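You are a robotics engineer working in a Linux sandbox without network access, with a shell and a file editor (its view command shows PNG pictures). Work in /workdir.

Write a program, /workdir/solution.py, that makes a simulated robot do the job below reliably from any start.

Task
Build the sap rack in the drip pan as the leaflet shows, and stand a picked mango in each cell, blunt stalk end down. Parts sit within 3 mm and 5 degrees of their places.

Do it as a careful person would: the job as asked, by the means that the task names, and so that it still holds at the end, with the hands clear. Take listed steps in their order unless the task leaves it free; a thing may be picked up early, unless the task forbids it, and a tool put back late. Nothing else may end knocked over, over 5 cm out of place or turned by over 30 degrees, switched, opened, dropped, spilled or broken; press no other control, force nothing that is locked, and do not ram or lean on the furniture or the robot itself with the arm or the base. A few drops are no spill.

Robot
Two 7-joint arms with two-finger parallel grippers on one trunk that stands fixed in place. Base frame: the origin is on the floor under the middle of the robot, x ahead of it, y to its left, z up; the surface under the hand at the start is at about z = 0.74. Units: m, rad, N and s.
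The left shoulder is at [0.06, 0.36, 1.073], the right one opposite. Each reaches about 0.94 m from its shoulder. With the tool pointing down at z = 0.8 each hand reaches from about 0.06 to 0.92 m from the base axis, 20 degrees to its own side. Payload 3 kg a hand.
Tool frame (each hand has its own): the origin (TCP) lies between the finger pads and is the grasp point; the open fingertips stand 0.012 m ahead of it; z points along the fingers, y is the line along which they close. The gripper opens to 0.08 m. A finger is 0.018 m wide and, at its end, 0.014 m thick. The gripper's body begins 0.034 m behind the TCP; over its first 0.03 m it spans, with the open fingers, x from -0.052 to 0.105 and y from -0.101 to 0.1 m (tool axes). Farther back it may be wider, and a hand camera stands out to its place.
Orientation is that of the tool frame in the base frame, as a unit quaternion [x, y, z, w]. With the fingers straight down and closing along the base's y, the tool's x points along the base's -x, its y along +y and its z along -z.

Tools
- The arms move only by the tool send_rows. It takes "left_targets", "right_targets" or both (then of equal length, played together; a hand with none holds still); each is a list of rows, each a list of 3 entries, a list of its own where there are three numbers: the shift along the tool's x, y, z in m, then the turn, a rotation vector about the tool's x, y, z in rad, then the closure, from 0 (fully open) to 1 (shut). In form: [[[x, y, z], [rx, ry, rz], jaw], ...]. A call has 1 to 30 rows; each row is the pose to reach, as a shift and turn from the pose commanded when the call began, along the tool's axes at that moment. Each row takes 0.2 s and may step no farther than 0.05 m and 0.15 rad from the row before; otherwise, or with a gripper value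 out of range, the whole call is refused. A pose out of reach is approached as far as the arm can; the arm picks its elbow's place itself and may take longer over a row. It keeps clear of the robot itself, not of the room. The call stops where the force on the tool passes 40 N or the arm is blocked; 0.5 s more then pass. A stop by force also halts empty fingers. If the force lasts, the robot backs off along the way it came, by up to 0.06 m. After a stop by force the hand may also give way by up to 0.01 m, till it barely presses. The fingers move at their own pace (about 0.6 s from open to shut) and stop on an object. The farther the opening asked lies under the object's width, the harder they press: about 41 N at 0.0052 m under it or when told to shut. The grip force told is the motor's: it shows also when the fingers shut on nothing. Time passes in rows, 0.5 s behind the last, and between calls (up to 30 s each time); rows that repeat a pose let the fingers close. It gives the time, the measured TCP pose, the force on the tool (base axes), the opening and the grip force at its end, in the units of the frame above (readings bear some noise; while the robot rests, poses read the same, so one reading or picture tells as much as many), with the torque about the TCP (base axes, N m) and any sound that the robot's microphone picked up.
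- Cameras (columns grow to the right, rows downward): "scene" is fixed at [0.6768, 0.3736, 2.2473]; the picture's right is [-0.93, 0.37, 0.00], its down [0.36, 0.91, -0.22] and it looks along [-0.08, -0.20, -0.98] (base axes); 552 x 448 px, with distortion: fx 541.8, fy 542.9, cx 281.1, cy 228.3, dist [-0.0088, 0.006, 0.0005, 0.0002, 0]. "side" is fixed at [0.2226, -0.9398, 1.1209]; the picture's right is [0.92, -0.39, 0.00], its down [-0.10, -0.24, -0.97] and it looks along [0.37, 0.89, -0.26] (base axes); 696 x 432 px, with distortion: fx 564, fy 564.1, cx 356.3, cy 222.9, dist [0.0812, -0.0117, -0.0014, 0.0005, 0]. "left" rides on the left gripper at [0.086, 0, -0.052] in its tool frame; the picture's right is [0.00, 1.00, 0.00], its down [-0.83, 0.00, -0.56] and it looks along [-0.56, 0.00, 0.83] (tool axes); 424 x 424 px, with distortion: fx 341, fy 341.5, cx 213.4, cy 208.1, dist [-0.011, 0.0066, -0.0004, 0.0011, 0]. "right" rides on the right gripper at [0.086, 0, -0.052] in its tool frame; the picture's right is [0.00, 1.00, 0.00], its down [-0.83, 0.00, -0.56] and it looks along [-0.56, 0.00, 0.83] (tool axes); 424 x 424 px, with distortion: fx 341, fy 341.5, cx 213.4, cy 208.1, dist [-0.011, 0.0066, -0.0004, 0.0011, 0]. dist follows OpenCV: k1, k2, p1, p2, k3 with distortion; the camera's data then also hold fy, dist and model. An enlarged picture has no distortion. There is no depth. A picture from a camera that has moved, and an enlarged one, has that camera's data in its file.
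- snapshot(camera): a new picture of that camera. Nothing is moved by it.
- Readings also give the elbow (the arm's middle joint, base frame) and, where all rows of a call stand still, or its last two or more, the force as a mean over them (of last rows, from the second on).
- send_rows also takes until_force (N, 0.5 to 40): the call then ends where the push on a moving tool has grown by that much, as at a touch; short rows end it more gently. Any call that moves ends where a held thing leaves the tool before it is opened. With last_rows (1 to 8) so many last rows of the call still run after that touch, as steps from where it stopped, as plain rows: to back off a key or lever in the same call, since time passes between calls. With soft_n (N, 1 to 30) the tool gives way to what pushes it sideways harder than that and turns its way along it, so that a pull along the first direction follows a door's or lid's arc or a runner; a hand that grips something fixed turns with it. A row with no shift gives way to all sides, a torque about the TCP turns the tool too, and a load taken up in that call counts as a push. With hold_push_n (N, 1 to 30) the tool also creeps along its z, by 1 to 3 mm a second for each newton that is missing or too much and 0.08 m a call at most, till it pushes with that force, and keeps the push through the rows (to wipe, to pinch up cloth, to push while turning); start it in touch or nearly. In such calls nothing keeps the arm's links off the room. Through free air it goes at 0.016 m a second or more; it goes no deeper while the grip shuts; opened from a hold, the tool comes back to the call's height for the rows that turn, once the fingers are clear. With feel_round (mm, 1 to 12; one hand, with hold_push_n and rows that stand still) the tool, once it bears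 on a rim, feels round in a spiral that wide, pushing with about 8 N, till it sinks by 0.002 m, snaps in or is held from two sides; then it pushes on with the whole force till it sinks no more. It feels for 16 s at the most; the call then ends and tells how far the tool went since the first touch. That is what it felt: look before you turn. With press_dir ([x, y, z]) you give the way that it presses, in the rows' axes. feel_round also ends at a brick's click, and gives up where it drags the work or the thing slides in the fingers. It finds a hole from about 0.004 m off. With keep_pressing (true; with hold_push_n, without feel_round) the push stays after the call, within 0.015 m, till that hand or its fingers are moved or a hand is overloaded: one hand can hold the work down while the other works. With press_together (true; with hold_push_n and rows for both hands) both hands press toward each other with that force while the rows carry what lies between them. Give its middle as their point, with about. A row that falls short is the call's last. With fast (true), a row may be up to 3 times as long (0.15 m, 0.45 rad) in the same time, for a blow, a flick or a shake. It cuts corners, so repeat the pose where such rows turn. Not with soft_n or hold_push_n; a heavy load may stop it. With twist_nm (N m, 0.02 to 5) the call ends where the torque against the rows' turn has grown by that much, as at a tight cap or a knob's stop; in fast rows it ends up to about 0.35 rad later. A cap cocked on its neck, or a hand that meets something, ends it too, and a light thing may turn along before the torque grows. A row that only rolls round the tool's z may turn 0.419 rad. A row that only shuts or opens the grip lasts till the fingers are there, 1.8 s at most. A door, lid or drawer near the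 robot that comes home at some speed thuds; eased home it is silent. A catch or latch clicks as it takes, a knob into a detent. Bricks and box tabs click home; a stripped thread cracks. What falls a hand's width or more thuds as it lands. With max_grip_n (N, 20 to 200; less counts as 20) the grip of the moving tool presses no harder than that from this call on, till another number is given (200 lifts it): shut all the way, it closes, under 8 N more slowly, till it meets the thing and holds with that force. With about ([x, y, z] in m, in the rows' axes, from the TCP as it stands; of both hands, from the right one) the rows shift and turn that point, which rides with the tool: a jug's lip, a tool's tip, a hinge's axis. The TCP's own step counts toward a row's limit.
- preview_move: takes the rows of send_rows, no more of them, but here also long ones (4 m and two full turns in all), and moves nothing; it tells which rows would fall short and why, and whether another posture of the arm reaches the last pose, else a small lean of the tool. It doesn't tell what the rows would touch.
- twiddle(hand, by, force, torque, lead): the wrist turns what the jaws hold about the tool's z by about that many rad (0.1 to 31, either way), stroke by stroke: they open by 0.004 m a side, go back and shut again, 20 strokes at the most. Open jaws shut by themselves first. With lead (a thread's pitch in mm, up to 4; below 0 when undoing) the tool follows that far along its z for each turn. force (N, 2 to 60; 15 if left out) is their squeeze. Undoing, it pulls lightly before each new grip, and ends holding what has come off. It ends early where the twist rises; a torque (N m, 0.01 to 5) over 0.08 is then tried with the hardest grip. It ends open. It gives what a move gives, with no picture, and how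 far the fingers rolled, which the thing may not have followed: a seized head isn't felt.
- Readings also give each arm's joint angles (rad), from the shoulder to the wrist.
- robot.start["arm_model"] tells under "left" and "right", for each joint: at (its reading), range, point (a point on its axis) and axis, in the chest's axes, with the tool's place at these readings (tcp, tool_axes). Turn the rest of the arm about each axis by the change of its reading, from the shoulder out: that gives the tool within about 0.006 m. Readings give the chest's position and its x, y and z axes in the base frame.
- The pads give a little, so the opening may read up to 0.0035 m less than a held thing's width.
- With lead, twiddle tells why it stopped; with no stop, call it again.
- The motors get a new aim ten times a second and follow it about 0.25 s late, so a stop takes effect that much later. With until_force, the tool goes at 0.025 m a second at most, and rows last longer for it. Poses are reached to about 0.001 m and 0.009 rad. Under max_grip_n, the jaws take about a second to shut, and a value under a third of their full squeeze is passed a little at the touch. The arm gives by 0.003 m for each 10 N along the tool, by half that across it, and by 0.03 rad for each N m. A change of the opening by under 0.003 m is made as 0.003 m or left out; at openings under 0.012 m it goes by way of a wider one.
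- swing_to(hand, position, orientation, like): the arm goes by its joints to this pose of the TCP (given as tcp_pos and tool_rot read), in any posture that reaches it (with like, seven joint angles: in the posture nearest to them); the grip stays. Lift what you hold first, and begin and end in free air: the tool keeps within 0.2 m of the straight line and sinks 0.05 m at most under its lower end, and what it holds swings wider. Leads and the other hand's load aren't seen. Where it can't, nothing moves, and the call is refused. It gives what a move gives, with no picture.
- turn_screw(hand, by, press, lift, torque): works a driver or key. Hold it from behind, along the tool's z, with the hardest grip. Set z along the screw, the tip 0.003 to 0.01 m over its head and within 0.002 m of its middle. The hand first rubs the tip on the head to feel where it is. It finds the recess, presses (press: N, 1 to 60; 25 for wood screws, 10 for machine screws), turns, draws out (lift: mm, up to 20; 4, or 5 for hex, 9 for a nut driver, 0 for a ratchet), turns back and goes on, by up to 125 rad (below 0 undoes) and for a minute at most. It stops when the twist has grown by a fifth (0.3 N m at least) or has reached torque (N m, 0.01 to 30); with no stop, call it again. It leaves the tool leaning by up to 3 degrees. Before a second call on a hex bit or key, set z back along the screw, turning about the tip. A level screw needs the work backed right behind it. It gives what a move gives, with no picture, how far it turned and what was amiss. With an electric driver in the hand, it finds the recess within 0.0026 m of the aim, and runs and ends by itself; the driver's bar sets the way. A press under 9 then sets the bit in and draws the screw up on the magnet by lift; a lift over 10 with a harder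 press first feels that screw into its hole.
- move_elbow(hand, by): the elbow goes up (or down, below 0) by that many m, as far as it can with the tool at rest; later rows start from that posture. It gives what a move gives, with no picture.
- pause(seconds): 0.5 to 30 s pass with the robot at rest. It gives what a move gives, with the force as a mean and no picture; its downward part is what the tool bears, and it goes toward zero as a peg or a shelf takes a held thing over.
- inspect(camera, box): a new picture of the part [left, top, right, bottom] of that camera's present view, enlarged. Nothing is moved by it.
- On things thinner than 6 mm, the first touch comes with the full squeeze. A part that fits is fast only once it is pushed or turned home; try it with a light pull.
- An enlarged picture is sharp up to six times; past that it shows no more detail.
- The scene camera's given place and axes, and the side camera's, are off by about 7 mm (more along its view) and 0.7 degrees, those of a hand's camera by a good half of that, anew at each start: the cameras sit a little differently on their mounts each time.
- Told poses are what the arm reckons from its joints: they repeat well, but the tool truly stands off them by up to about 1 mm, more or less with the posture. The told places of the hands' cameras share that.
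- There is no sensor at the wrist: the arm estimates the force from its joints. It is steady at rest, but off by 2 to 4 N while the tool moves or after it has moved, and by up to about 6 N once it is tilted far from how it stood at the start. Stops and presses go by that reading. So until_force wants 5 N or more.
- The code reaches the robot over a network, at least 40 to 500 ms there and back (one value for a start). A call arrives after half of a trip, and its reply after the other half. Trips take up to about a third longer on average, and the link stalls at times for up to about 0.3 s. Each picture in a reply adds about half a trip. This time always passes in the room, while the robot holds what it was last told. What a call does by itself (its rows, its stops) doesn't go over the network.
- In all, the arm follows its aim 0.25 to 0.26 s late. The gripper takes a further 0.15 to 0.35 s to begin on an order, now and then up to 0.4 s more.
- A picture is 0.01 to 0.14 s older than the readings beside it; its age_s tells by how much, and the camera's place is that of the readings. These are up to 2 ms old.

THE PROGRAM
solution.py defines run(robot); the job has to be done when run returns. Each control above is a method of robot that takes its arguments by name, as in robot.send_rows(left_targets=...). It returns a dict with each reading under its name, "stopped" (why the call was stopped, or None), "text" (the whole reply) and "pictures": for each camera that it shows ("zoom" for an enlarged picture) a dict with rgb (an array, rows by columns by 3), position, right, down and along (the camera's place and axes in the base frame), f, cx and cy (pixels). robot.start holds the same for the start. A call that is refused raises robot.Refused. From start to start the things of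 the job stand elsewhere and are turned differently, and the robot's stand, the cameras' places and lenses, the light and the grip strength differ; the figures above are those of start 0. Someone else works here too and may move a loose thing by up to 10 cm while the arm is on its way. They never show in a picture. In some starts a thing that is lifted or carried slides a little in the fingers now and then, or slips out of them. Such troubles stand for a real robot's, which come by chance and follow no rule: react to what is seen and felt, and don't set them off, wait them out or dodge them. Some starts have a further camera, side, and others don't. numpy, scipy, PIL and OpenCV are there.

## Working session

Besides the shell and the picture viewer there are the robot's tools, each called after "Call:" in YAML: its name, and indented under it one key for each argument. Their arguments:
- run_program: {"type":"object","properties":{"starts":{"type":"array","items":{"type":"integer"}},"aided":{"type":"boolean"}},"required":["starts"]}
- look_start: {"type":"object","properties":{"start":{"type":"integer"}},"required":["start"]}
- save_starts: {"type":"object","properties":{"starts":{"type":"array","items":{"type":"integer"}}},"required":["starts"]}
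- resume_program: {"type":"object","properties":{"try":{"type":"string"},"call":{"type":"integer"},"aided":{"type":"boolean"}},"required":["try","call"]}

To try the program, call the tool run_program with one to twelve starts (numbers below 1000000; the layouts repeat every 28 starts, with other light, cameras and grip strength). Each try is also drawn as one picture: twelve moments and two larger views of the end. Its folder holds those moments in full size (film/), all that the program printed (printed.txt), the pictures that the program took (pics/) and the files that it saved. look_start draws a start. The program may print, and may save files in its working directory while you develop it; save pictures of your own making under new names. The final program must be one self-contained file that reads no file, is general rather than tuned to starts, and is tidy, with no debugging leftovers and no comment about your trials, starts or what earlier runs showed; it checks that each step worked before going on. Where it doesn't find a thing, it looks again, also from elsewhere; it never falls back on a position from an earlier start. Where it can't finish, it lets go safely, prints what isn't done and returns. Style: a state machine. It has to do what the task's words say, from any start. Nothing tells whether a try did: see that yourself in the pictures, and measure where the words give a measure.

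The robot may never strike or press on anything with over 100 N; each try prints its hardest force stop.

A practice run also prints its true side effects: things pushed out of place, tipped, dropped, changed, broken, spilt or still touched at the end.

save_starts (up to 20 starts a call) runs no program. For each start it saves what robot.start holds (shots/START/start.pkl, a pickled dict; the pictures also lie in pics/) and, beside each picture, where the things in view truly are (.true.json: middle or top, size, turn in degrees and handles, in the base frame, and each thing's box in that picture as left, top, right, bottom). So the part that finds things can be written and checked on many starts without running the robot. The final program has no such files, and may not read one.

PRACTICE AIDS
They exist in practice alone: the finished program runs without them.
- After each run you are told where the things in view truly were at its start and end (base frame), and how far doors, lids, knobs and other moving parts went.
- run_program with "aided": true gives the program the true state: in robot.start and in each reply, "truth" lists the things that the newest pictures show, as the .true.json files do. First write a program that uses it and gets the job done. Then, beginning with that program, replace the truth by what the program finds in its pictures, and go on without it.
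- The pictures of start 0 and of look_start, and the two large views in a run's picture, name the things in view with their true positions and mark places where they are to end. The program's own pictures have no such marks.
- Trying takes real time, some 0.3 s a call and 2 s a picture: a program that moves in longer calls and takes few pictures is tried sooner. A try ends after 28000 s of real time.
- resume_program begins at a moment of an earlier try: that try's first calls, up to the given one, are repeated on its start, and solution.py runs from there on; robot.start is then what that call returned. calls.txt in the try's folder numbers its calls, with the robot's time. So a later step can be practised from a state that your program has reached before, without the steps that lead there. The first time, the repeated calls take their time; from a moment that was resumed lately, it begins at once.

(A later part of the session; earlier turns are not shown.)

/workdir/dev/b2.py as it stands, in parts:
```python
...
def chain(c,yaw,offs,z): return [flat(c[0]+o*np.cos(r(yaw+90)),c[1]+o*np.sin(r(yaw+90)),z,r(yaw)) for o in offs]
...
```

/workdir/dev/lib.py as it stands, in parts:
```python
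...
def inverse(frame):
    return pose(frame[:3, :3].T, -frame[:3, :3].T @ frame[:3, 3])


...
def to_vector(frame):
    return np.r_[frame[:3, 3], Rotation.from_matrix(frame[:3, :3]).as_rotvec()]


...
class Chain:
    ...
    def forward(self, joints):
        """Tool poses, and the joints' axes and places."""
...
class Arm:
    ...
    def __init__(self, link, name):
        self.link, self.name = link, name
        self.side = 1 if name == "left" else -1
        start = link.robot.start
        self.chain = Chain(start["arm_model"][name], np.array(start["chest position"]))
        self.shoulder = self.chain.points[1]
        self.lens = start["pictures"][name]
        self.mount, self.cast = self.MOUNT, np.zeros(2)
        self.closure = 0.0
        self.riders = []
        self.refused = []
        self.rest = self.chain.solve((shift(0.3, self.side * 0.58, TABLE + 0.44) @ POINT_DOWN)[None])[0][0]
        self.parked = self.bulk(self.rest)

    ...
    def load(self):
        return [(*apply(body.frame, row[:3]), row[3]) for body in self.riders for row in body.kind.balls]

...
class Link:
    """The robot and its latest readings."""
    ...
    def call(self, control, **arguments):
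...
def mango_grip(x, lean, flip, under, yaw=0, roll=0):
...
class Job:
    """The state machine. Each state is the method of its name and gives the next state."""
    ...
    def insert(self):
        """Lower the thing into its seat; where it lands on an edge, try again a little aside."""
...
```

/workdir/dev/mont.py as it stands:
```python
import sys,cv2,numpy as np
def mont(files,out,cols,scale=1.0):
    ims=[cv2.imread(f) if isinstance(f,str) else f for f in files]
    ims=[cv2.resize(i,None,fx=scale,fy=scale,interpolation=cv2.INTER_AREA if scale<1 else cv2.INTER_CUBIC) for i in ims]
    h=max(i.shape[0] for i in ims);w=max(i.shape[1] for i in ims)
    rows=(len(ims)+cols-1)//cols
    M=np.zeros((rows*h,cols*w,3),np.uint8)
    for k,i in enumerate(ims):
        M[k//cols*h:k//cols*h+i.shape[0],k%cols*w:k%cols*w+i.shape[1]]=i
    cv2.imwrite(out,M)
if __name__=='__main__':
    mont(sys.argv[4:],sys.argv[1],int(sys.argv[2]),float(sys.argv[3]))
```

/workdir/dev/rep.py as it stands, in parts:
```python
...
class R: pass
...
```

```bash
cd /workdir && python3 - <<'E'
import pickle
st,log=pickle.load(open('runs/024_start13/log.pkl','rb'))
open('/tmp/model.py','w').write('MODEL='+repr(st['arm_model'])+'\n')
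E
cat > dev/x1.py <<'E'

def run(robot):
    np.set_printoptions(precision=2,suppress=True)
    robot.start['arm_model']=MODEL; robot.start['pictures']={'right':None,'left':None}
    link=Link(robot); arm=link.arms[0]; arm.closure=1-0.047/0.08
    q=np.array([1.23,0.28,-0.38,2.06,2.16,-0.26,-1.89]); q0=arm.joints; print(q0)
    def tr(tag,t,like):
        T=arm.chain.forward(t[None])[0][0]
        k=dict(like=list(map(float,like))) if like is not None else {}
        try:
            link.call('swing_to',hand='right',position=T[:3,3].tolist(),orientation=Rotation.from_matrix(T[:3,:3]).as_quat().tolist(),**k); print(tag,'ok',arm.joints,'%.1f'%link.readings['time']); return True
        except Setback as e: print(tag,'refused')
    for f in (0.25,0.5,0.7,0.85,1):
        t=q0+(q-q0)*f; tr(f,t,t)
    tr('cur',q,arm.joints); tr('none',q,None)
    way=to_vector(inverse(arm.pose)@arm.chain.forward(q[None])[0][0])
    print(robot.preview_move(right_targets=[[list(way[:3]*k/8),list(way[3:]*k/8),arm.closure] for k in range(1,9)])['text'][:300])
    tr('again',q,q)
E
cat dev/lib.py /tmp/model.py dev/x1.py > solution.py
```

```text
(no output)
```

Call:
resume_program:
  try: "024_start13"
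  call: 542

```text
start 13: the program ran to its end; ended at 874 s after 9 calls; force stops 0; side effects: sap mango is still touched; picture: runs/025_start13/film.png
truly, at the start (base frame, m): drip pan middle [0.493, 0.007, 0.753], turned 164.0 degrees; end plate middle [0.439, -0.285, 0.795], turned 24.0 degrees; end plate middle [0.457, -0.323, 0.795], turned 24.0 degrees; cell divider middle [0.388, -0.17, 0.766], turned 24.0 degrees; cell divider middle [0.405, -0.208, 0.766], turned 24.0 degrees; cell divider middle [0.422, -0.246, 0.766], turned 24.0 degrees; bearer rod middle [0.556, 0.293, 0.761], turned -94.0 degrees; side rail middle [0.641, 0.288, 0.766], turned -94.0 degrees; bearer rod middle [0.598, 0.291, 0.761], turned -94.0 degrees; side rail middle [0.683, 0.285, 0.766], turned -94.0 degrees; picked mango middle [0.611, -0.188, 0.763], turned -13.0 degrees; picked mango middle [0.608, -0.316, 0.763], turned 4.0 degrees; picked mango middle [0.701, -0.423, 0.763], turned 26.0 degrees; picked mango middle [0.733, -0.041, 0.763], turned -94.0 degrees; rail rest middle [0.62, 0.289, 0.751], turned -94.0 degrees; plate stand middle [0.422, -0.246, 0.75], turned -66.0 degrees
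truly, at the end (base frame, m): drip pan middle [0.493, 0.007, 0.753], turned 164.0 degrees; end plate middle [0.36, 0.043, 0.792], turned 74.0 degrees; end plate middle [0.626, -0.031, 0.792], turned 74.0 degrees; cell divider middle [0.56, -0.012, 0.821], turned 75.0 degrees; cell divider middle [0.494, 0.006, 0.821], turned 74.0 degrees; cell divider middle [0.427, 0.025, 0.821], turned 74.0 degrees; bearer rod middle [0.488, -0.011, 0.784], turned -16.0 degrees; side rail middle [0.484, -0.027, 0.821], turned -16.0 degrees; bearer rod middle [0.498, 0.022, 0.784], turned -16.0 degrees; side rail middle [0.503, 0.04, 0.821], turned -16.0 degrees; picked mango middle [0.529, -0.002, 0.975], turned 50.0 degrees; picked mango middle [0.593, -0.017, 0.841], turned -61.0 degrees; picked mango middle [0.701, -0.423, 0.763], turned 26.0 degrees; picked mango middle [0.508, -0.474, 0.763], turned -60.0 degrees; plate stand middle [0.422, -0.246, 0.75], turned -66.0 degrees; rail rest middle [0.62, 0.289, 0.751], turned -93.0 degrees
[ 0.61  0.17  0.06  2.08  0.86 -0.14 -1.71]
0.25 ok [ 0.78  0.2  -0.07  2.08  1.18 -0.17 -1.74] 865.4
0.5 ok [ 0.89  0.22 -0.12  2.1   1.39 -0.21 -1.69] 866.6
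0.7 ok [ 1.01  0.24 -0.2   2.1   1.62 -0.24 -1.69] 867.9
0.85 ok [ 1.08  0.25 -0.25  2.09  1.85 -0.26 -1.75] 869.2
1 ok [ 1.21  0.27 -0.34  2.1   2.02 -0.27 -1.75] 870.4
cur ok [ 1.2   0.27 -0.34  2.09  2.02 -0.27 -1.75] 871.5
none ok [ 1.2   0.27 -0.34  2.09  2.02 -0.27 -1.75] 872.7
every row is in reach
again ok [ 1.2   0.27 -0.34  2.09  2.02 -0.27 -1.75] 873.9
```

```bash
cd /workdir && ls runs/024_start10/film; python3 - <<'E'
import sys; sys.path.insert(0,'dev')
from mont import mont
import glob
f=sorted(glob.glob('runs/024_start10/film/*'))
mont(['shots/10/pics/000_scene.png']+f[8:10],'/tmp/m.png',3,0.9)
E
```

```text
00_0s.png
01_53s.png
02_96s.png
03_140s.png
04_198s.png
05_278s.png
06_386s.png
07_531s.png
08_736s.png
09_862s.png
10_1007s.png
11_1107s.png
```

View /tmp/m.png

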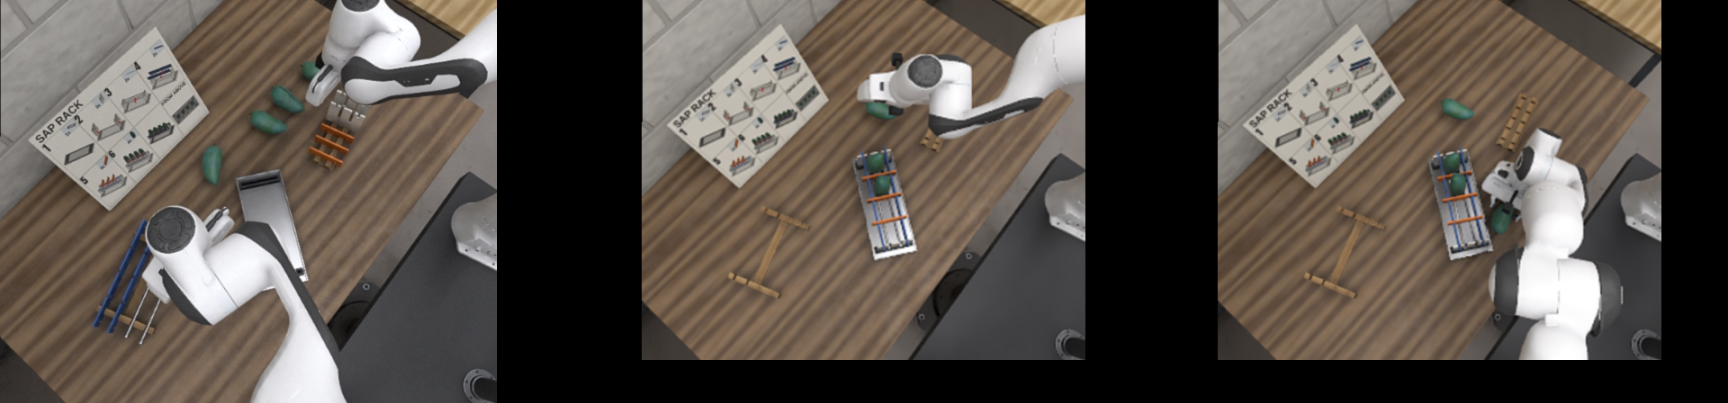

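```bash
cd /workdir && cat > /tmp/t.py <<'E'
import sys; sys.path.insert(0,'/workdir/dev')
from rep import *
st,log=pickle.load(open('runs/024_start10/log.pkl','rb'))
r=R(); r.start=st; job=Job(r); arm=job.arms[0]
from lib import mango_grip
G=mango_grip(-15,26,np.pi,0).frame
for c in (495,595):
    print([ (log[i-1][2]['right_gripper_width'],log[i-1][2]['right_grip_force']) for i in range(c-3,c+1)], np.array(log[c-1][1]['like']), log[c-1][2]['right_force'])
    q0=np.array(log[c-2][2]['right_joint angles']); q=np.array(log[c-1][2]['right_joint angles']); print(q0,q)
    T,ax,P=arm.chain.forward(np.linspace(q0,q,6))
    for t in T: M=t@inverse(G); print('  ',t[:3,3],'toolz',t[:3,2],'tooly',t[:3,1],'stalk dir',M[:3,0])
print(log[494][2]['text'][-330:])
E
python3 /tmp/t.py; sed -n '/\[3[0-9]\] plan/,/\[6[0-9]\] == choose/p' runs/024_start6/debug.txt | grep -v "==" | cut -c1-150 | head -20; python3 - <<'E'
import sys; sys.path.insert(0,'dev')
from mont import mont
import glob
f=sorted(glob.glob('runs/024_start6/film/*'))
mont([f[0],f[2],f[3]],'/tmp/m.png',3,0.9)
E
```

```text
[(0.0505, 8.6), (0.0505, 8.5), (0.0502, 8.5), (0.0467, 0.1)] [ 2.61  1.02 -1.68  2.53  0.54  0.09  0.53] [2.2, -0.8, 1.7]
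[ 1.53  0.41 -1.15  2.4   0.28  0.63  0.15] [ 2.61  1.03 -1.68  2.52  0.57  0.09  0.51]
   [ 0.53 -0.22  0.89] toolz [ 0.04 -0.2  -0.98] tooly [-0.01  0.98 -0.2 ] stalk dir [-0.88 -0.02 -0.48]
   [ 0.53 -0.18  0.9 ] toolz [ 0.2  -0.26 -0.94] tooly [ 0.01  0.96 -0.27] stalk dir [-0.79 -0.07 -0.61]
   [ 0.53 -0.14  0.92] toolz [ 0.39 -0.28 -0.88] tooly [ 0.02  0.96 -0.29] stalk dir [-0.65 -0.13 -0.75]
   [ 0.52 -0.09  0.97] toolz [ 0.59 -0.23 -0.77] tooly [ 0.01  0.96 -0.27] stalk dir [-0.46 -0.15 -0.88]
   [ 0.49 -0.02  1.03] toolz [ 0.77 -0.11 -0.62] tooly [-0.03  0.98 -0.2 ] stalk dir [-0.23 -0.11 -0.97]
   [0.44 0.04 1.11] toolz [ 0.9   0.07 -0.44] tooly [-0.12  0.99 -0.09] stalk dir [ 0. -0. -1.]
[(0.0497, 8.9), (0.0497, 8.2), (0.0497, 9.1), (0.0475, 0.0)] [ 2.7   1.05 -1.73  2.36 -0.04  0.55  1.23] [1.4, -1.7, 2.1]
[ 1.59  0.42 -1.18  2.29 -0.1   0.95  0.62] [ 2.69  1.07 -1.73  2.35  0.    0.55  1.2 ]
   [ 0.52 -0.22  0.92] toolz [-0.05 -0.5  -0.86] tooly [ 0.15  0.85 -0.5 ] stalk dir [-0.89 -0.01 -0.45]
   [ 0.52 -0.18  0.93] toolz [ 0.13 -0.56 -0.82] tooly [ 0.2   0.82 -0.53] stalk dir [-0.8  -0.09 -0.6 ]
   [ 0.51 -0.12  0.95] toolz [ 0.33 -0.57 -0.76] tooly [ 0.26  0.82 -0.51] stalk dir [-0.65 -0.15 -0.75]
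   [ 0.49 -0.06  0.99] toolz [ 0.54 -0.5  -0.67] tooly [ 0.28  0.86 -0.42] stalk dir [-0.45 -0.18 -0.88]
   [0.46 0.01 1.05] toolz [ 0.74 -0.37 -0.57] tooly [ 0.25  0.93 -0.27] stalk dir [-0.22 -0.13 -0.97]
   [0.39 0.08 1.11] toolz [ 0.88 -0.17 -0.44] tooly [ 0.15  0.99 -0.09] stalk dir [ 0. -0. -1.]
.1
right_joint angles: [2.608, 1.028, -1.682, 2.524, 0.572, 0.091, 0.506]
right_elbow: [-0.1272, -0.154, 1.244]
chest position: [-0.0002, 0.0001, 1.073]
chest axes: [[1.0, 0.0, 0.0], [0.0, 1.0, -0.0001], [0.0, 0.0001, 1.0]]
heard: thud
stopped (right hand): the held thing left the tool; the commanded pose is now the measured one
[31] plan left mango seat None cost 10.8 lean 28 x -13 camx 0.7 az 119 [ 1.01  0.71  0.07  1.52 -0.63  1.47 -0.85]
[32] left at [781.2 421.9 990.9] F [-0.5 -1.2  0.5] w 0.074 g 0.0
[35] fit35 mango share 1.00 moved [-0.92 -0.99 -0.45  0.01 -0.43  0.64] at [884.57  63.58 762.95] -94.8
[37] fit36 mango share 0.99 moved [-0.09 -0.24  0.04  0.01 -0.26  0.09] at [884.33  63.69 762.99] -94.7
[41] left at [880.4  77.  764. ] F [-0.3 -3.8  0.4] w 0.074 g 0.0
[45] left at [880.9  77.7 764.1] F [-0.6 -2.6  1.7] w 0.0542 g 0.6
[46] left at [881.   77.7 764.1] F [ 0.1 -2.7  1.6] w 0.052 g 3.1
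[47] left at [880.7  78.  764. ] F [-0.2 -1.7  1.5] w 0.0498 g 10.4
[48] left at [879.8  77.4 787.4] F [-0.8 -2.1 -0.6] w 0.0495 g 9.4
[55] right at [ 299.8 -579.9 1179.7] F [0.  0.1 0.5] w 0.08 g 0.2
[59] fit37 mango share 0.08 moved [-0.04  0.08  0.04  0.12  0.72  3.65] at [ 462.32 -107.41  892.75] 32.1
[59] fit38 mango share 0.31 moved [ 0.56  0.54 -0.54 -0.16  0.09  3.27] at [ 462.21 -106.99  890.18] 33.7
[59] plan right end plate seat 0 cost 1.0 lean 0 x 0 camx -1.0 az 0 [ 0.45  0.98  0.05  0.84 -0.04  1.32 -0.68]
[62] right at [ 580.9 -335.3  957.3] F [-0.9  0.4  1.5] w 0.0155 g 0.1
[66] fit39 plate stand share 0.89 moved [-0.07  0.15 -0.23  0.1   0.04  0.02] at [ 661.52 -215.15  739.68] 1.6
[66] fit40 end plate share 0.84 moved [-0.07 -0.07 -0.01 -0.06  0.02 -0.03] at [ 662.61 -257.22  747.58] 1.6
[68] fit41 plate stand share 0.85 moved [-0.58  0.13  0.65  0.01 -0.03  0.02] at [ 660.94 -215.04  740.33] 1.6
[68] fit42 end plate share 1.00 moved [ 0.11 -0.01  0.11 -0.01 -0.03  0.01] at [ 662.15 -257.11  748.33] 1.6
[72] right at [ 661.5 -258.   832.6] F [1.3 0.8 0.5] w 0.0155 g 0.0
[76] right at [ 661.6 -257.6  832.9] F [0.5 1.1 0.2] w 0.0045 g 37.1
```

View /tmp/m.png

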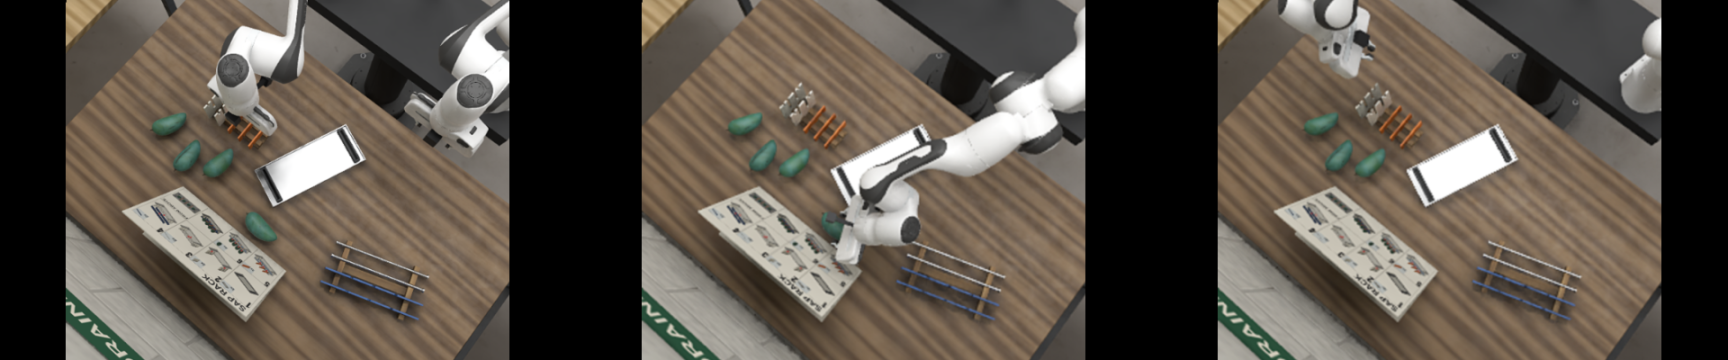

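```bash
cd /workdir && wc -l src/*.py && cat build.sh && cat src/a_head.py src/b_shapes.py
```

```text
   98 src/a_head.py
  283 src/b_shapes.py
  339 src/c_vision.py
  258 src/d_arm.py
  292 src/e_room.py
  350 src/f_job.py
 1620 total
#!/bin/bash
# ./build.sh [debug]
cd /workdir
cat src/[a-z]_*.py > dev/lib.py
if [ "$1" = debug ]; then cat src/[a-z]_*.py dev/debug.py > solution.py; else cat src/[a-z]_*.py > solution.py; fi
cat src/[a-z]_*.py dev/debug.py > dev/libd.py
python3 -c "import ast;ast.parse(open('solution.py').read())"
"""Build the sap rack in the drip pan and stand a mango in each cell, stalk end down.

The hand cameras measure everything by fitting edge models of the parts to their
pictures. A state machine (Job) takes the parts in the leaflet's order: end plates,
bearer rods, side rails, dividers, mangoes.

Lengths are in metres, except in the drawings of the parts, which are in millimetres.
A pose is a 4 x 4 matrix.
"""
from dataclasses import dataclass, replace
from enum import Enum, auto
from functools import cache
from itertools import product

import cv2
import numpy as np
from scipy.interpolate import CubicSpline
from scipy.optimize import linear_sum_assignment
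from scipy.spatial.transform import Rotation

MM = 1e-3
DEG = np.pi / 180
TABLE = 0.74
UP = np.array([0.0, 0.0, 1.0])


# ---------------------------------------------------------------- poses

def pose(rotation=np.eye(3), position=(0, 0, 0)):
    result = np.eye(4)
    result[:3, :3], result[:3, 3] = rotation, position
    return result


def shift(x=0.0, y=0.0, z=0.0):
    return pose(position=(x, y, z))


def turn(x=0.0, y=0.0, z=0.0):
    return pose(Rotation.from_rotvec([x, y, z]).as_matrix())


def level(x, y, z, yaw):
    return shift(x, y, z) @ turn(z=yaw)


def spun(frame, angle):
    """The pose turned about the vertical through its origin."""
    return pose((turn(z=angle) @ frame)[:3, :3], frame[:3, 3])


def inverse(frame):
    return pose(frame[:3, :3].T, -frame[:3, :3].T @ frame[:3, 3])


def from_vector(vector):
    """The pose of a shift and a rotation vector."""
    return shift(*vector[:3]) @ turn(*vector[3:])


def to_vector(frame):
    return np.r_[frame[:3, 3], Rotation.from_matrix(frame[:3, :3]).as_rotvec()]


def gap(first, second):
    """Distance and angle between two poses."""
    vector = to_vector(inverse(first) @ second)
    return np.linalg.norm(vector[:3]), np.linalg.norm(vector[3:])


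def apply(frame, points):
    return np.asarray(points) @ frame[:3, :3].T + frame[:3, 3]


def heading(frame):
    return np.arctan2(frame[1, 0], frame[0, 0])


def unit(vectors):
    return vectors / np.maximum(np.linalg.norm(vectors, axis=-1, keepdims=True), 1e-12)


def ramp(values, zero, one):
    return np.clip((values - zero) / (one - zero), 0, 1)


def grid(*axes):
    return np.array(list(product(*axes)), float)


def span(half, step):
    return np.arange(-round(half / step), round(half / step) + 1) * step


POINT_DOWN = turn(y=np.pi)
HALF_TURN = turn(z=np.pi)


# ---------------------------------------------------------------- drawings of the parts

class Shape:
    """Points on the edges of a one-coloured thing, and the blocks that hide what is behind it.

    A sample is a point, the edge's direction and the normals on both its sides. One
    without a direction lies on a smooth surface and shows only on the outline.
    """

    def __init__(self, colour, samples, blocks=()):
        samples = np.array(samples, float).reshape(-1, 4, 3)
        self.colour = colour
        self.points, self.along = samples[:, 0] * MM, samples[:, 1]
        self.normals = samples[:, 2:]
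        self.smooth = ~self.along.any(axis=1)
        self.blocks = np.array(blocks, float).reshape(-1, 3, 2) * MM

    def facing(self, eye):
        """Points, directions, outward normals and outline flags of the edges turned to the eye."""
        sight = unit(eye - self.points)
        front = np.einsum("nkj,nj->nk", self.normals, sight) > 0
        outline = front[:, 0] != front[:, 1]
        keep = outline | (front[:, 0] & ~self.smooth)
        outward = self.normals[keep].sum(axis=1)
        along = np.where(self.smooth[keep, None], unit(np.cross(outward, sight[keep])),
                         self.along[keep])
        return self.points[keep], along, outward, outline[keep]


def edge(start, end, first, second):
    start, end = np.array(start, float), np.array(end, float)
    count = int(np.clip(round(np.linalg.norm(end - start) / 2.5), 1, 50))
    return [(start + (end - start) * (i + 0.5) / count, unit(end - start), first, second)
            for i in range(count)]


def prism(profile, near, far):
    """Edge samples of an anticlockwise x-z profile drawn out along y."""
    corners = np.array(profile, float)
    sides = unit(np.roll(corners, -1, axis=0) - corners)
    normals = [(dz, 0, -dx) for dx, dz in sides]
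    samples = []
    for i, ((x, z), (x2, z2)) in enumerate(zip(corners, np.roll(corners, -1, axis=0))):
        samples += edge((x, near, z), (x2, near, z2), normals[i], (0, -1, 0))
        samples += edge((x, far, z), (x2, far, z2), normals[i], (0, 1, 0))
        if sides[i - 1, 0] * sides[i, 1] > sides[i - 1, 1] * sides[i, 0]:
            samples += edge((x, near, z), (x, far, z), normals[i], normals[i - 1])
    return samples


def block_edges(x0, x1, y0, y1, z0, z1):
    return prism([(x0, z0), (x1, z0), (x1, z1), (x0, z1)], y0, y1)


def lathe(stations, radii, centres=0.0, flatness=1.0, around=32):
    """Smooth samples of a body of elliptic sections along x."""
    angle = np.linspace(0, 2 * np.pi, around, endpoint=False)
    stations, radii, centres = (np.broadcast_to(v, np.shape(stations))[:, None]
                                for v in (stations, radii, centres))
    skin = np.stack([stations + 0 * angle, centres + radii * np.cos(angle),
                     flatness * radii * np.sin(angle)], axis=-1)
    normal = unit(np.cross(np.roll(skin, -1, 1) - np.roll(skin, 1, 1), np.gradient(skin, axis=0)))
    pairs = [(skin, np.roll(skin, 1, 1), normal, np.roll(normal, 1, 1)),
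             (skin[1:], skin[:-1], normal[1:], normal[:-1])]
    return [sample for a, b, first, second in pairs
            for sample in np.stack([(a + b) / 2, 0 * a, first, second], axis=2).reshape(-1, 4, 3)]


def slotted(colour, half, height, top=(), bottom=()):
    """A 5 mm plate with chamfered slots (place, width, depth); the origin is under its middle."""
    profile, cuts = [(-half, 0)], []
    for x, width, depth in sorted(bottom):
        a, b = x - width / 2, x + width / 2
        profile += [(a - 2, 0), (a, 2), (a, depth), (b, depth), (b, 2), (b + 2, 0)]
        cuts.append((a, b, depth, height))
    profile += [(half, 0), (half, height)]
    for x, width, depth in sorted(top, reverse=True):
        a, b, foot = x - width / 2, x + width / 2, height - depth
        profile += [(b + 2, height), (b, height - 2), (b, foot),
                    (a, foot), (a, height - 2), (a - 2, height)]
        cuts.append((a, b, 0, foot))
    profile.append((-half, height))
    blocks, x = [], -half
    for a, b, z0, z1 in sorted(cuts):
        blocks += [(x, a, -2.5, 2.5, 0, height), (a, b, -2.5, 2.5, z0, z1)]
        x = b
    blocks.append((x, half, -2.5, 2.5, 0, height))
    return Shape(colour, prism(profile, -2.5, 2.5), blocks)


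def rod_shape():
    samples = lathe(np.linspace(-140, 140, 57), 3.85, around=24)
    for side in (-1, 1):
        samples += lathe(np.array([143.5, 145.5])[::side] * side, 7, around=24)
        for x, face in ((142.5, -1), (146.5, 1)):
            for angle in np.linspace(0, 2 * np.pi, 36, endpoint=False):
                c, s = np.cos(angle), np.sin(angle)
                samples.append(((side * x, 7 * c, 7 * s), (0, -s, c), (0, c, s), (side * face, 0, 0)))
    return Shape("steel", samples, [(-146, 146, -2.9, 2.9, -2.9, 2.9),
                                   (-146.5, -142.5, -5, 5, -5, 5), (142.5, 146.5, -5, 5, -5, 5)])


def mango_shape(squash=1.0):
    """A mango; its x points to the stalk, and a grip squashes it along y."""
    widths = [0, 6.1, 12.1, 17.6, 22.1, 25.4, 27.3, 28.1, 27.3, 24.0, 17.8, 9.5, 0]
    angle = np.linspace(0.04, np.pi - 0.04, 48)
    stations = -59.1 * np.cos(angle)
    radii = CubicSpline(np.linspace(0, np.pi, len(widths)), widths)(angle)
    centres = np.polyval([-1.62, 2.19, -6.03, 0, 1.5], stations / 55)
    return Shape("green", lathe(stations, squash * radii, squash * centres, 0.862 / squash, around=40),
                 [(-48, 52, -14, 6, -8, 8), (-28, 42, -17, 17, -13, 13), (-8, 28, -22, 24, -9, 9),
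                  (-8, 28, -10, 12, -20, 20)])


def pan_shapes():
    samples, blocks = [], []
    for x in (-138, 138):
        samples += prism([(x + 2.9, 3), (x + 10, 3), (x + 10, 26), (x + 4.9, 26), (x + 2.9, 24)], -53, 53)
        samples += prism([(x - 10, 3), (x - 2.9, 3), (x - 2.9, 24), (x - 4.9, 26), (x - 10, 26)], -53, 53)
        stops = [(x - 10, x + 10, 53, 58.7, 3, 21.5), (x - 10, x + 10, -58.7, -53, 3, 21.5)]
        samples += [sample for stop in stops for sample in block_edges(*stop)]
        blocks += stops + [(x + 2.9, x + 10, -53, 53, 3, 26), (x - 10, x - 2.9, -53, 53, 3, 26)]
    sockets = Shape("dark", [s for s in samples if s[0][2] > 8], blocks)
    walls = [(-164.7, 164.7, 63.4, 65.8, 0, 16), (-164.7, 164.7, -65.8, -63.4, 0, 16),
             (162.3, 164.7, -65.8, 65.8, 0, 16), (-164.7, -162.3, -65.8, 65.8, 0, 16)]
    rim = [s for wall in walls for s in block_edges(*wall) if s[0][2] == 16]
    return [sockets, Shape("grey", rim, walls)]


def finger_shape(opening):
    """The black pads as the hand's camera sees them, in the tool frame."""
    to_camera = np.array([1, 0, -0.6])
    samples, blocks = [], []
    for side in (-1, 1):
        y = opening / MM / 2
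        for start, end, outward in (((8.7, 8.5, 9.18), (8.55, 2.2, 9.16), (1, 0, 1)),
                                    ((-8, 6.6, -6.5), (-8, 1.2, -6.5), (-1, 0, -1)),
                                    ((8.7, 9.47, 7), (8.67, 9.38, -4), (0, 1, 0))):
            a, b = ((np.add(p, (0, y, 0))) * (1, side, 1) for p in (start, end))
            samples += [(a + (b - a) * f, unit(b - a), 9 * to_camera,
                         np.multiply(outward, (1, side, 1)) - 9 * to_camera)
                        for f in np.linspace(0, 1, 12)]
        blocks += [(-9.5, 9.5, *sorted((side * y, side * (y + 15.5))), -7.5, 11.5),
                   (-11, 11, *sorted((side * (y + 7), side * (y + 27))), -36, -7)]
    return Shape("dark", samples), Shape("dark", [], blocks)


HAND_BLOCKS = np.array([(-21, 21, -102, 102, -107, -33), (-54, -19, -18, 18, -82, -43),
                        (19, 112, -18, 18, -97, -45), (-46, 46, -46, 46, -290, -105)]).reshape(-1, 3, 2) * MM


def slab(x0, x1, y0, y1, z0, z1, frame=np.eye(4), rounding=0.0):
    """An obstacle: the frame of its middle, its half sizes and a radius all round."""
    low, high = np.array([x0, y0, z0]) * MM, np.array([x1, y1, z1]) * MM
    return frame @ shift(*(low + high) / 2), (high - low) / 2, rounding * MM


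def ball(x, y, z, radius):
    return slab(x, x, y, y, z, z, rounding=radius)


@dataclass(eq=False)
class Kind:
    """What is known of a sort of thing, in its own frame."""
    name: str
    pieces: list                # (shape, pose) for the cameras
    slabs: list                 # its bulk, for keeping clear of it
    seats: list = ()            # its places in the pan's frame
    entry: float = 0.0          # the height over its seat at which it first meets the rack
    grip_height: float = 0.0    # where the fingers take it
    thickness: float = 5 * MM

    @property
    def corners(self):
        return np.concatenate([apply(frame, grid(*[(-h - radius, h + radius) for h in half]))
                               for frame, half, radius in self.slabs])

    @property
    def balls(self):
        """Centres and radii of balls that fill it."""
        rows = []
        for frame, half, radius in self.slabs:
            steps = [np.linspace(-h, h, int(2 * h / 0.025) + 2) if h > 0.008 else [0] for h in half]
            rows += [(*p, radius + half.min()) for p in apply(frame, grid(*steps))]
        return np.array(rows)


def whole(*shapes):
    return [(shape, np.eye(4)) for shape in shapes]


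FLOOR = 5 * MM
RACK_TOP = FLOOR + 95 * MM
CELL = 69 * MM
LEAFLET_LEAN = turn(x=-36 * DEG)

PLATE = Kind("end plate",
             whole(slotted("pale", 52, 95, top=[(-34.5, 6, 18), (-17, 9, 60), (17, 9, 60), (34.5, 6, 18)])),
             [slab(-52, 52, -2.5, 2.5, 0, 95)],
             [level(x * CELL, 0, FLOOR, 90 * DEG) for x in (-2, 2)],
             entry=23 * MM, grip_height=84 * MM)
ROD = Kind("bearer rod", whole(rod_shape()), [slab(-142.5, 142.5, 0, 0, 0, 0, rounding=4)],
           [shift(0, y * MM, FLOOR + 39 * MM) for y in (-17, 17)],
           entry=62 * MM, grip_height=2.5 * MM, thickness=8 * MM)
RAIL = Kind("side rail",
            whole(slotted("blue", 152, 36, top=[(x, 6, 18) for x in (-69, 0, 69)],
                          bottom=[(-138, 6, 18), (138, 6, 18)])),
            [slab(-152, 152, -2.5, 2.5, 0, 36)],
            [shift(0, y * CELL, RACK_TOP - 36 * MM) for y in (-0.5, 0.5)],
            entry=36 * MM, grip_height=28 * MM)
DIVIDER = Kind("cell divider", whole(slotted("orange", 52, 36, bottom=[(-34.5, 6, 18), (34.5, 6, 18)])),
               [slab(-52, 52, -2.5, 2.5, 0, 36)],
               [level(x * CELL, 0, RACK_TOP - 36 * MM, 90 * DEG) for x in (-1, 0, 1)],
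               entry=36 * MM, grip_height=28 * MM)
MANGO = Kind("mango", whole(mango_shape()),
             [ball(-46, -5, 0, 13.5), ball(-31, -1, 0, 20), ball(-12, 1, 0, 24.5),
              ball(10, 1.5, 0, 27), ball(31, 0, 0, 26)],
             [shift(x * CELL, 0, FLOOR + 98.5 * MM) @ turn(y=90 * DEG) for x in (-1.5, -0.5, 0.5, 1.5)],
             entry=62 * MM, thickness=51.8 * MM)
GRIPPED_MANGO = replace(MANGO, pieces=whole(mango_shape(squash=0.955)))
PAN = Kind("drip pan", whole(*pan_shapes()),
           [slab(-165, 165, -66, 66, 0, 16), slab(128, 148, -59, 59, 0, 26), slab(-148, -128, -59, 59, 0, 26)])
STAND = Kind("plate stand", [], [slab(-35, 35, -105, 105, 0, 8), slab(-28, -12, -105, 105, 0, 20),
                                 slab(12, 28, -105, 105, 0, 20)])
REST = Kind("rail rest", [], [slab(-116, -100, -82, 82, 0, 22), slab(100, 116, -82, 82, 0, 22),
                              slab(-116, 116, -11, 11, 0, 8)])
LEAFLET = Kind("leaflet",
               [(Shape("pale", [s for s in block_edges(-210, 210, 0, 1, 0, 328) if s[0][2] < 120]),
                 LEAFLET_LEAN)],
               [slab(-210, 210, 0, 200, 0, 328, LEAFLET_LEAN), slab(-1500, 1500, 215, 500, 0, 1500)])

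PITCH = 42 * MM
STORES = {STAND: [(kind, shift(0, (i - 2) * PITCH, 8 * MM))
                  for i, kind in enumerate([PLATE] * 2 + [DIVIDER] * 3)],
          REST: [(kind, shift(0, (i - 1.5) * PITCH, 21 * MM if kind is ROD else 8 * MM))
                 for i, kind in enumerate([ROD] * 2 + [RAIL] * 2)]}
LEAFLET_ORDER = [PLATE, ROD, RAIL, DIVIDER, MANGO]


def lying_mango(x, y, yaw, flipped):
    return level(x, y, TABLE + 23.5 * MM, yaw) @ turn(y=-6.2 * DEG) @ turn(x=np.pi * flipped)


def laid_down(frame):
    """The pose at rest on the table of a mango that was about at this one."""
    return lying_mango(*frame[:2, 3], heading(frame), frame[2, 2] < 0)


class Body:
    """A thing in the room. Its pose is told in the frame of its base: a body, an arm or none."""

    def __init__(self, kind, frame, base=None):
        self.kind, self.frame, self.base = kind, frame, base
        self.riders = []
        self.seat = None

    def rebase(self, base):
        place = self.pose
        if self.base is not None:
            self.base.riders.remove(self)
        self.base = base
        if base is not None:
            base.riders.append(self)
        self.pose = place

    @property
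    def pose(self):
        return self.frame if self.base is None else self.base.pose @ self.frame

    @pose.setter
    def pose(self, place):
        self.frame = place if self.base is None else inverse(self.base.pose) @ place

    def pieces(self, without=()):
        """Its shapes and those of the bodies that ride on it, in its own frame."""
        return self.kind.pieces + [(shape, rider.frame @ local) for rider in self.riders
                                   if rider not in without for shape, local in rider.kind.pieces]

    @property
    def corners(self):
        return np.concatenate([apply(body.pose, body.kind.corners) for body in [self] + self.riders])
```

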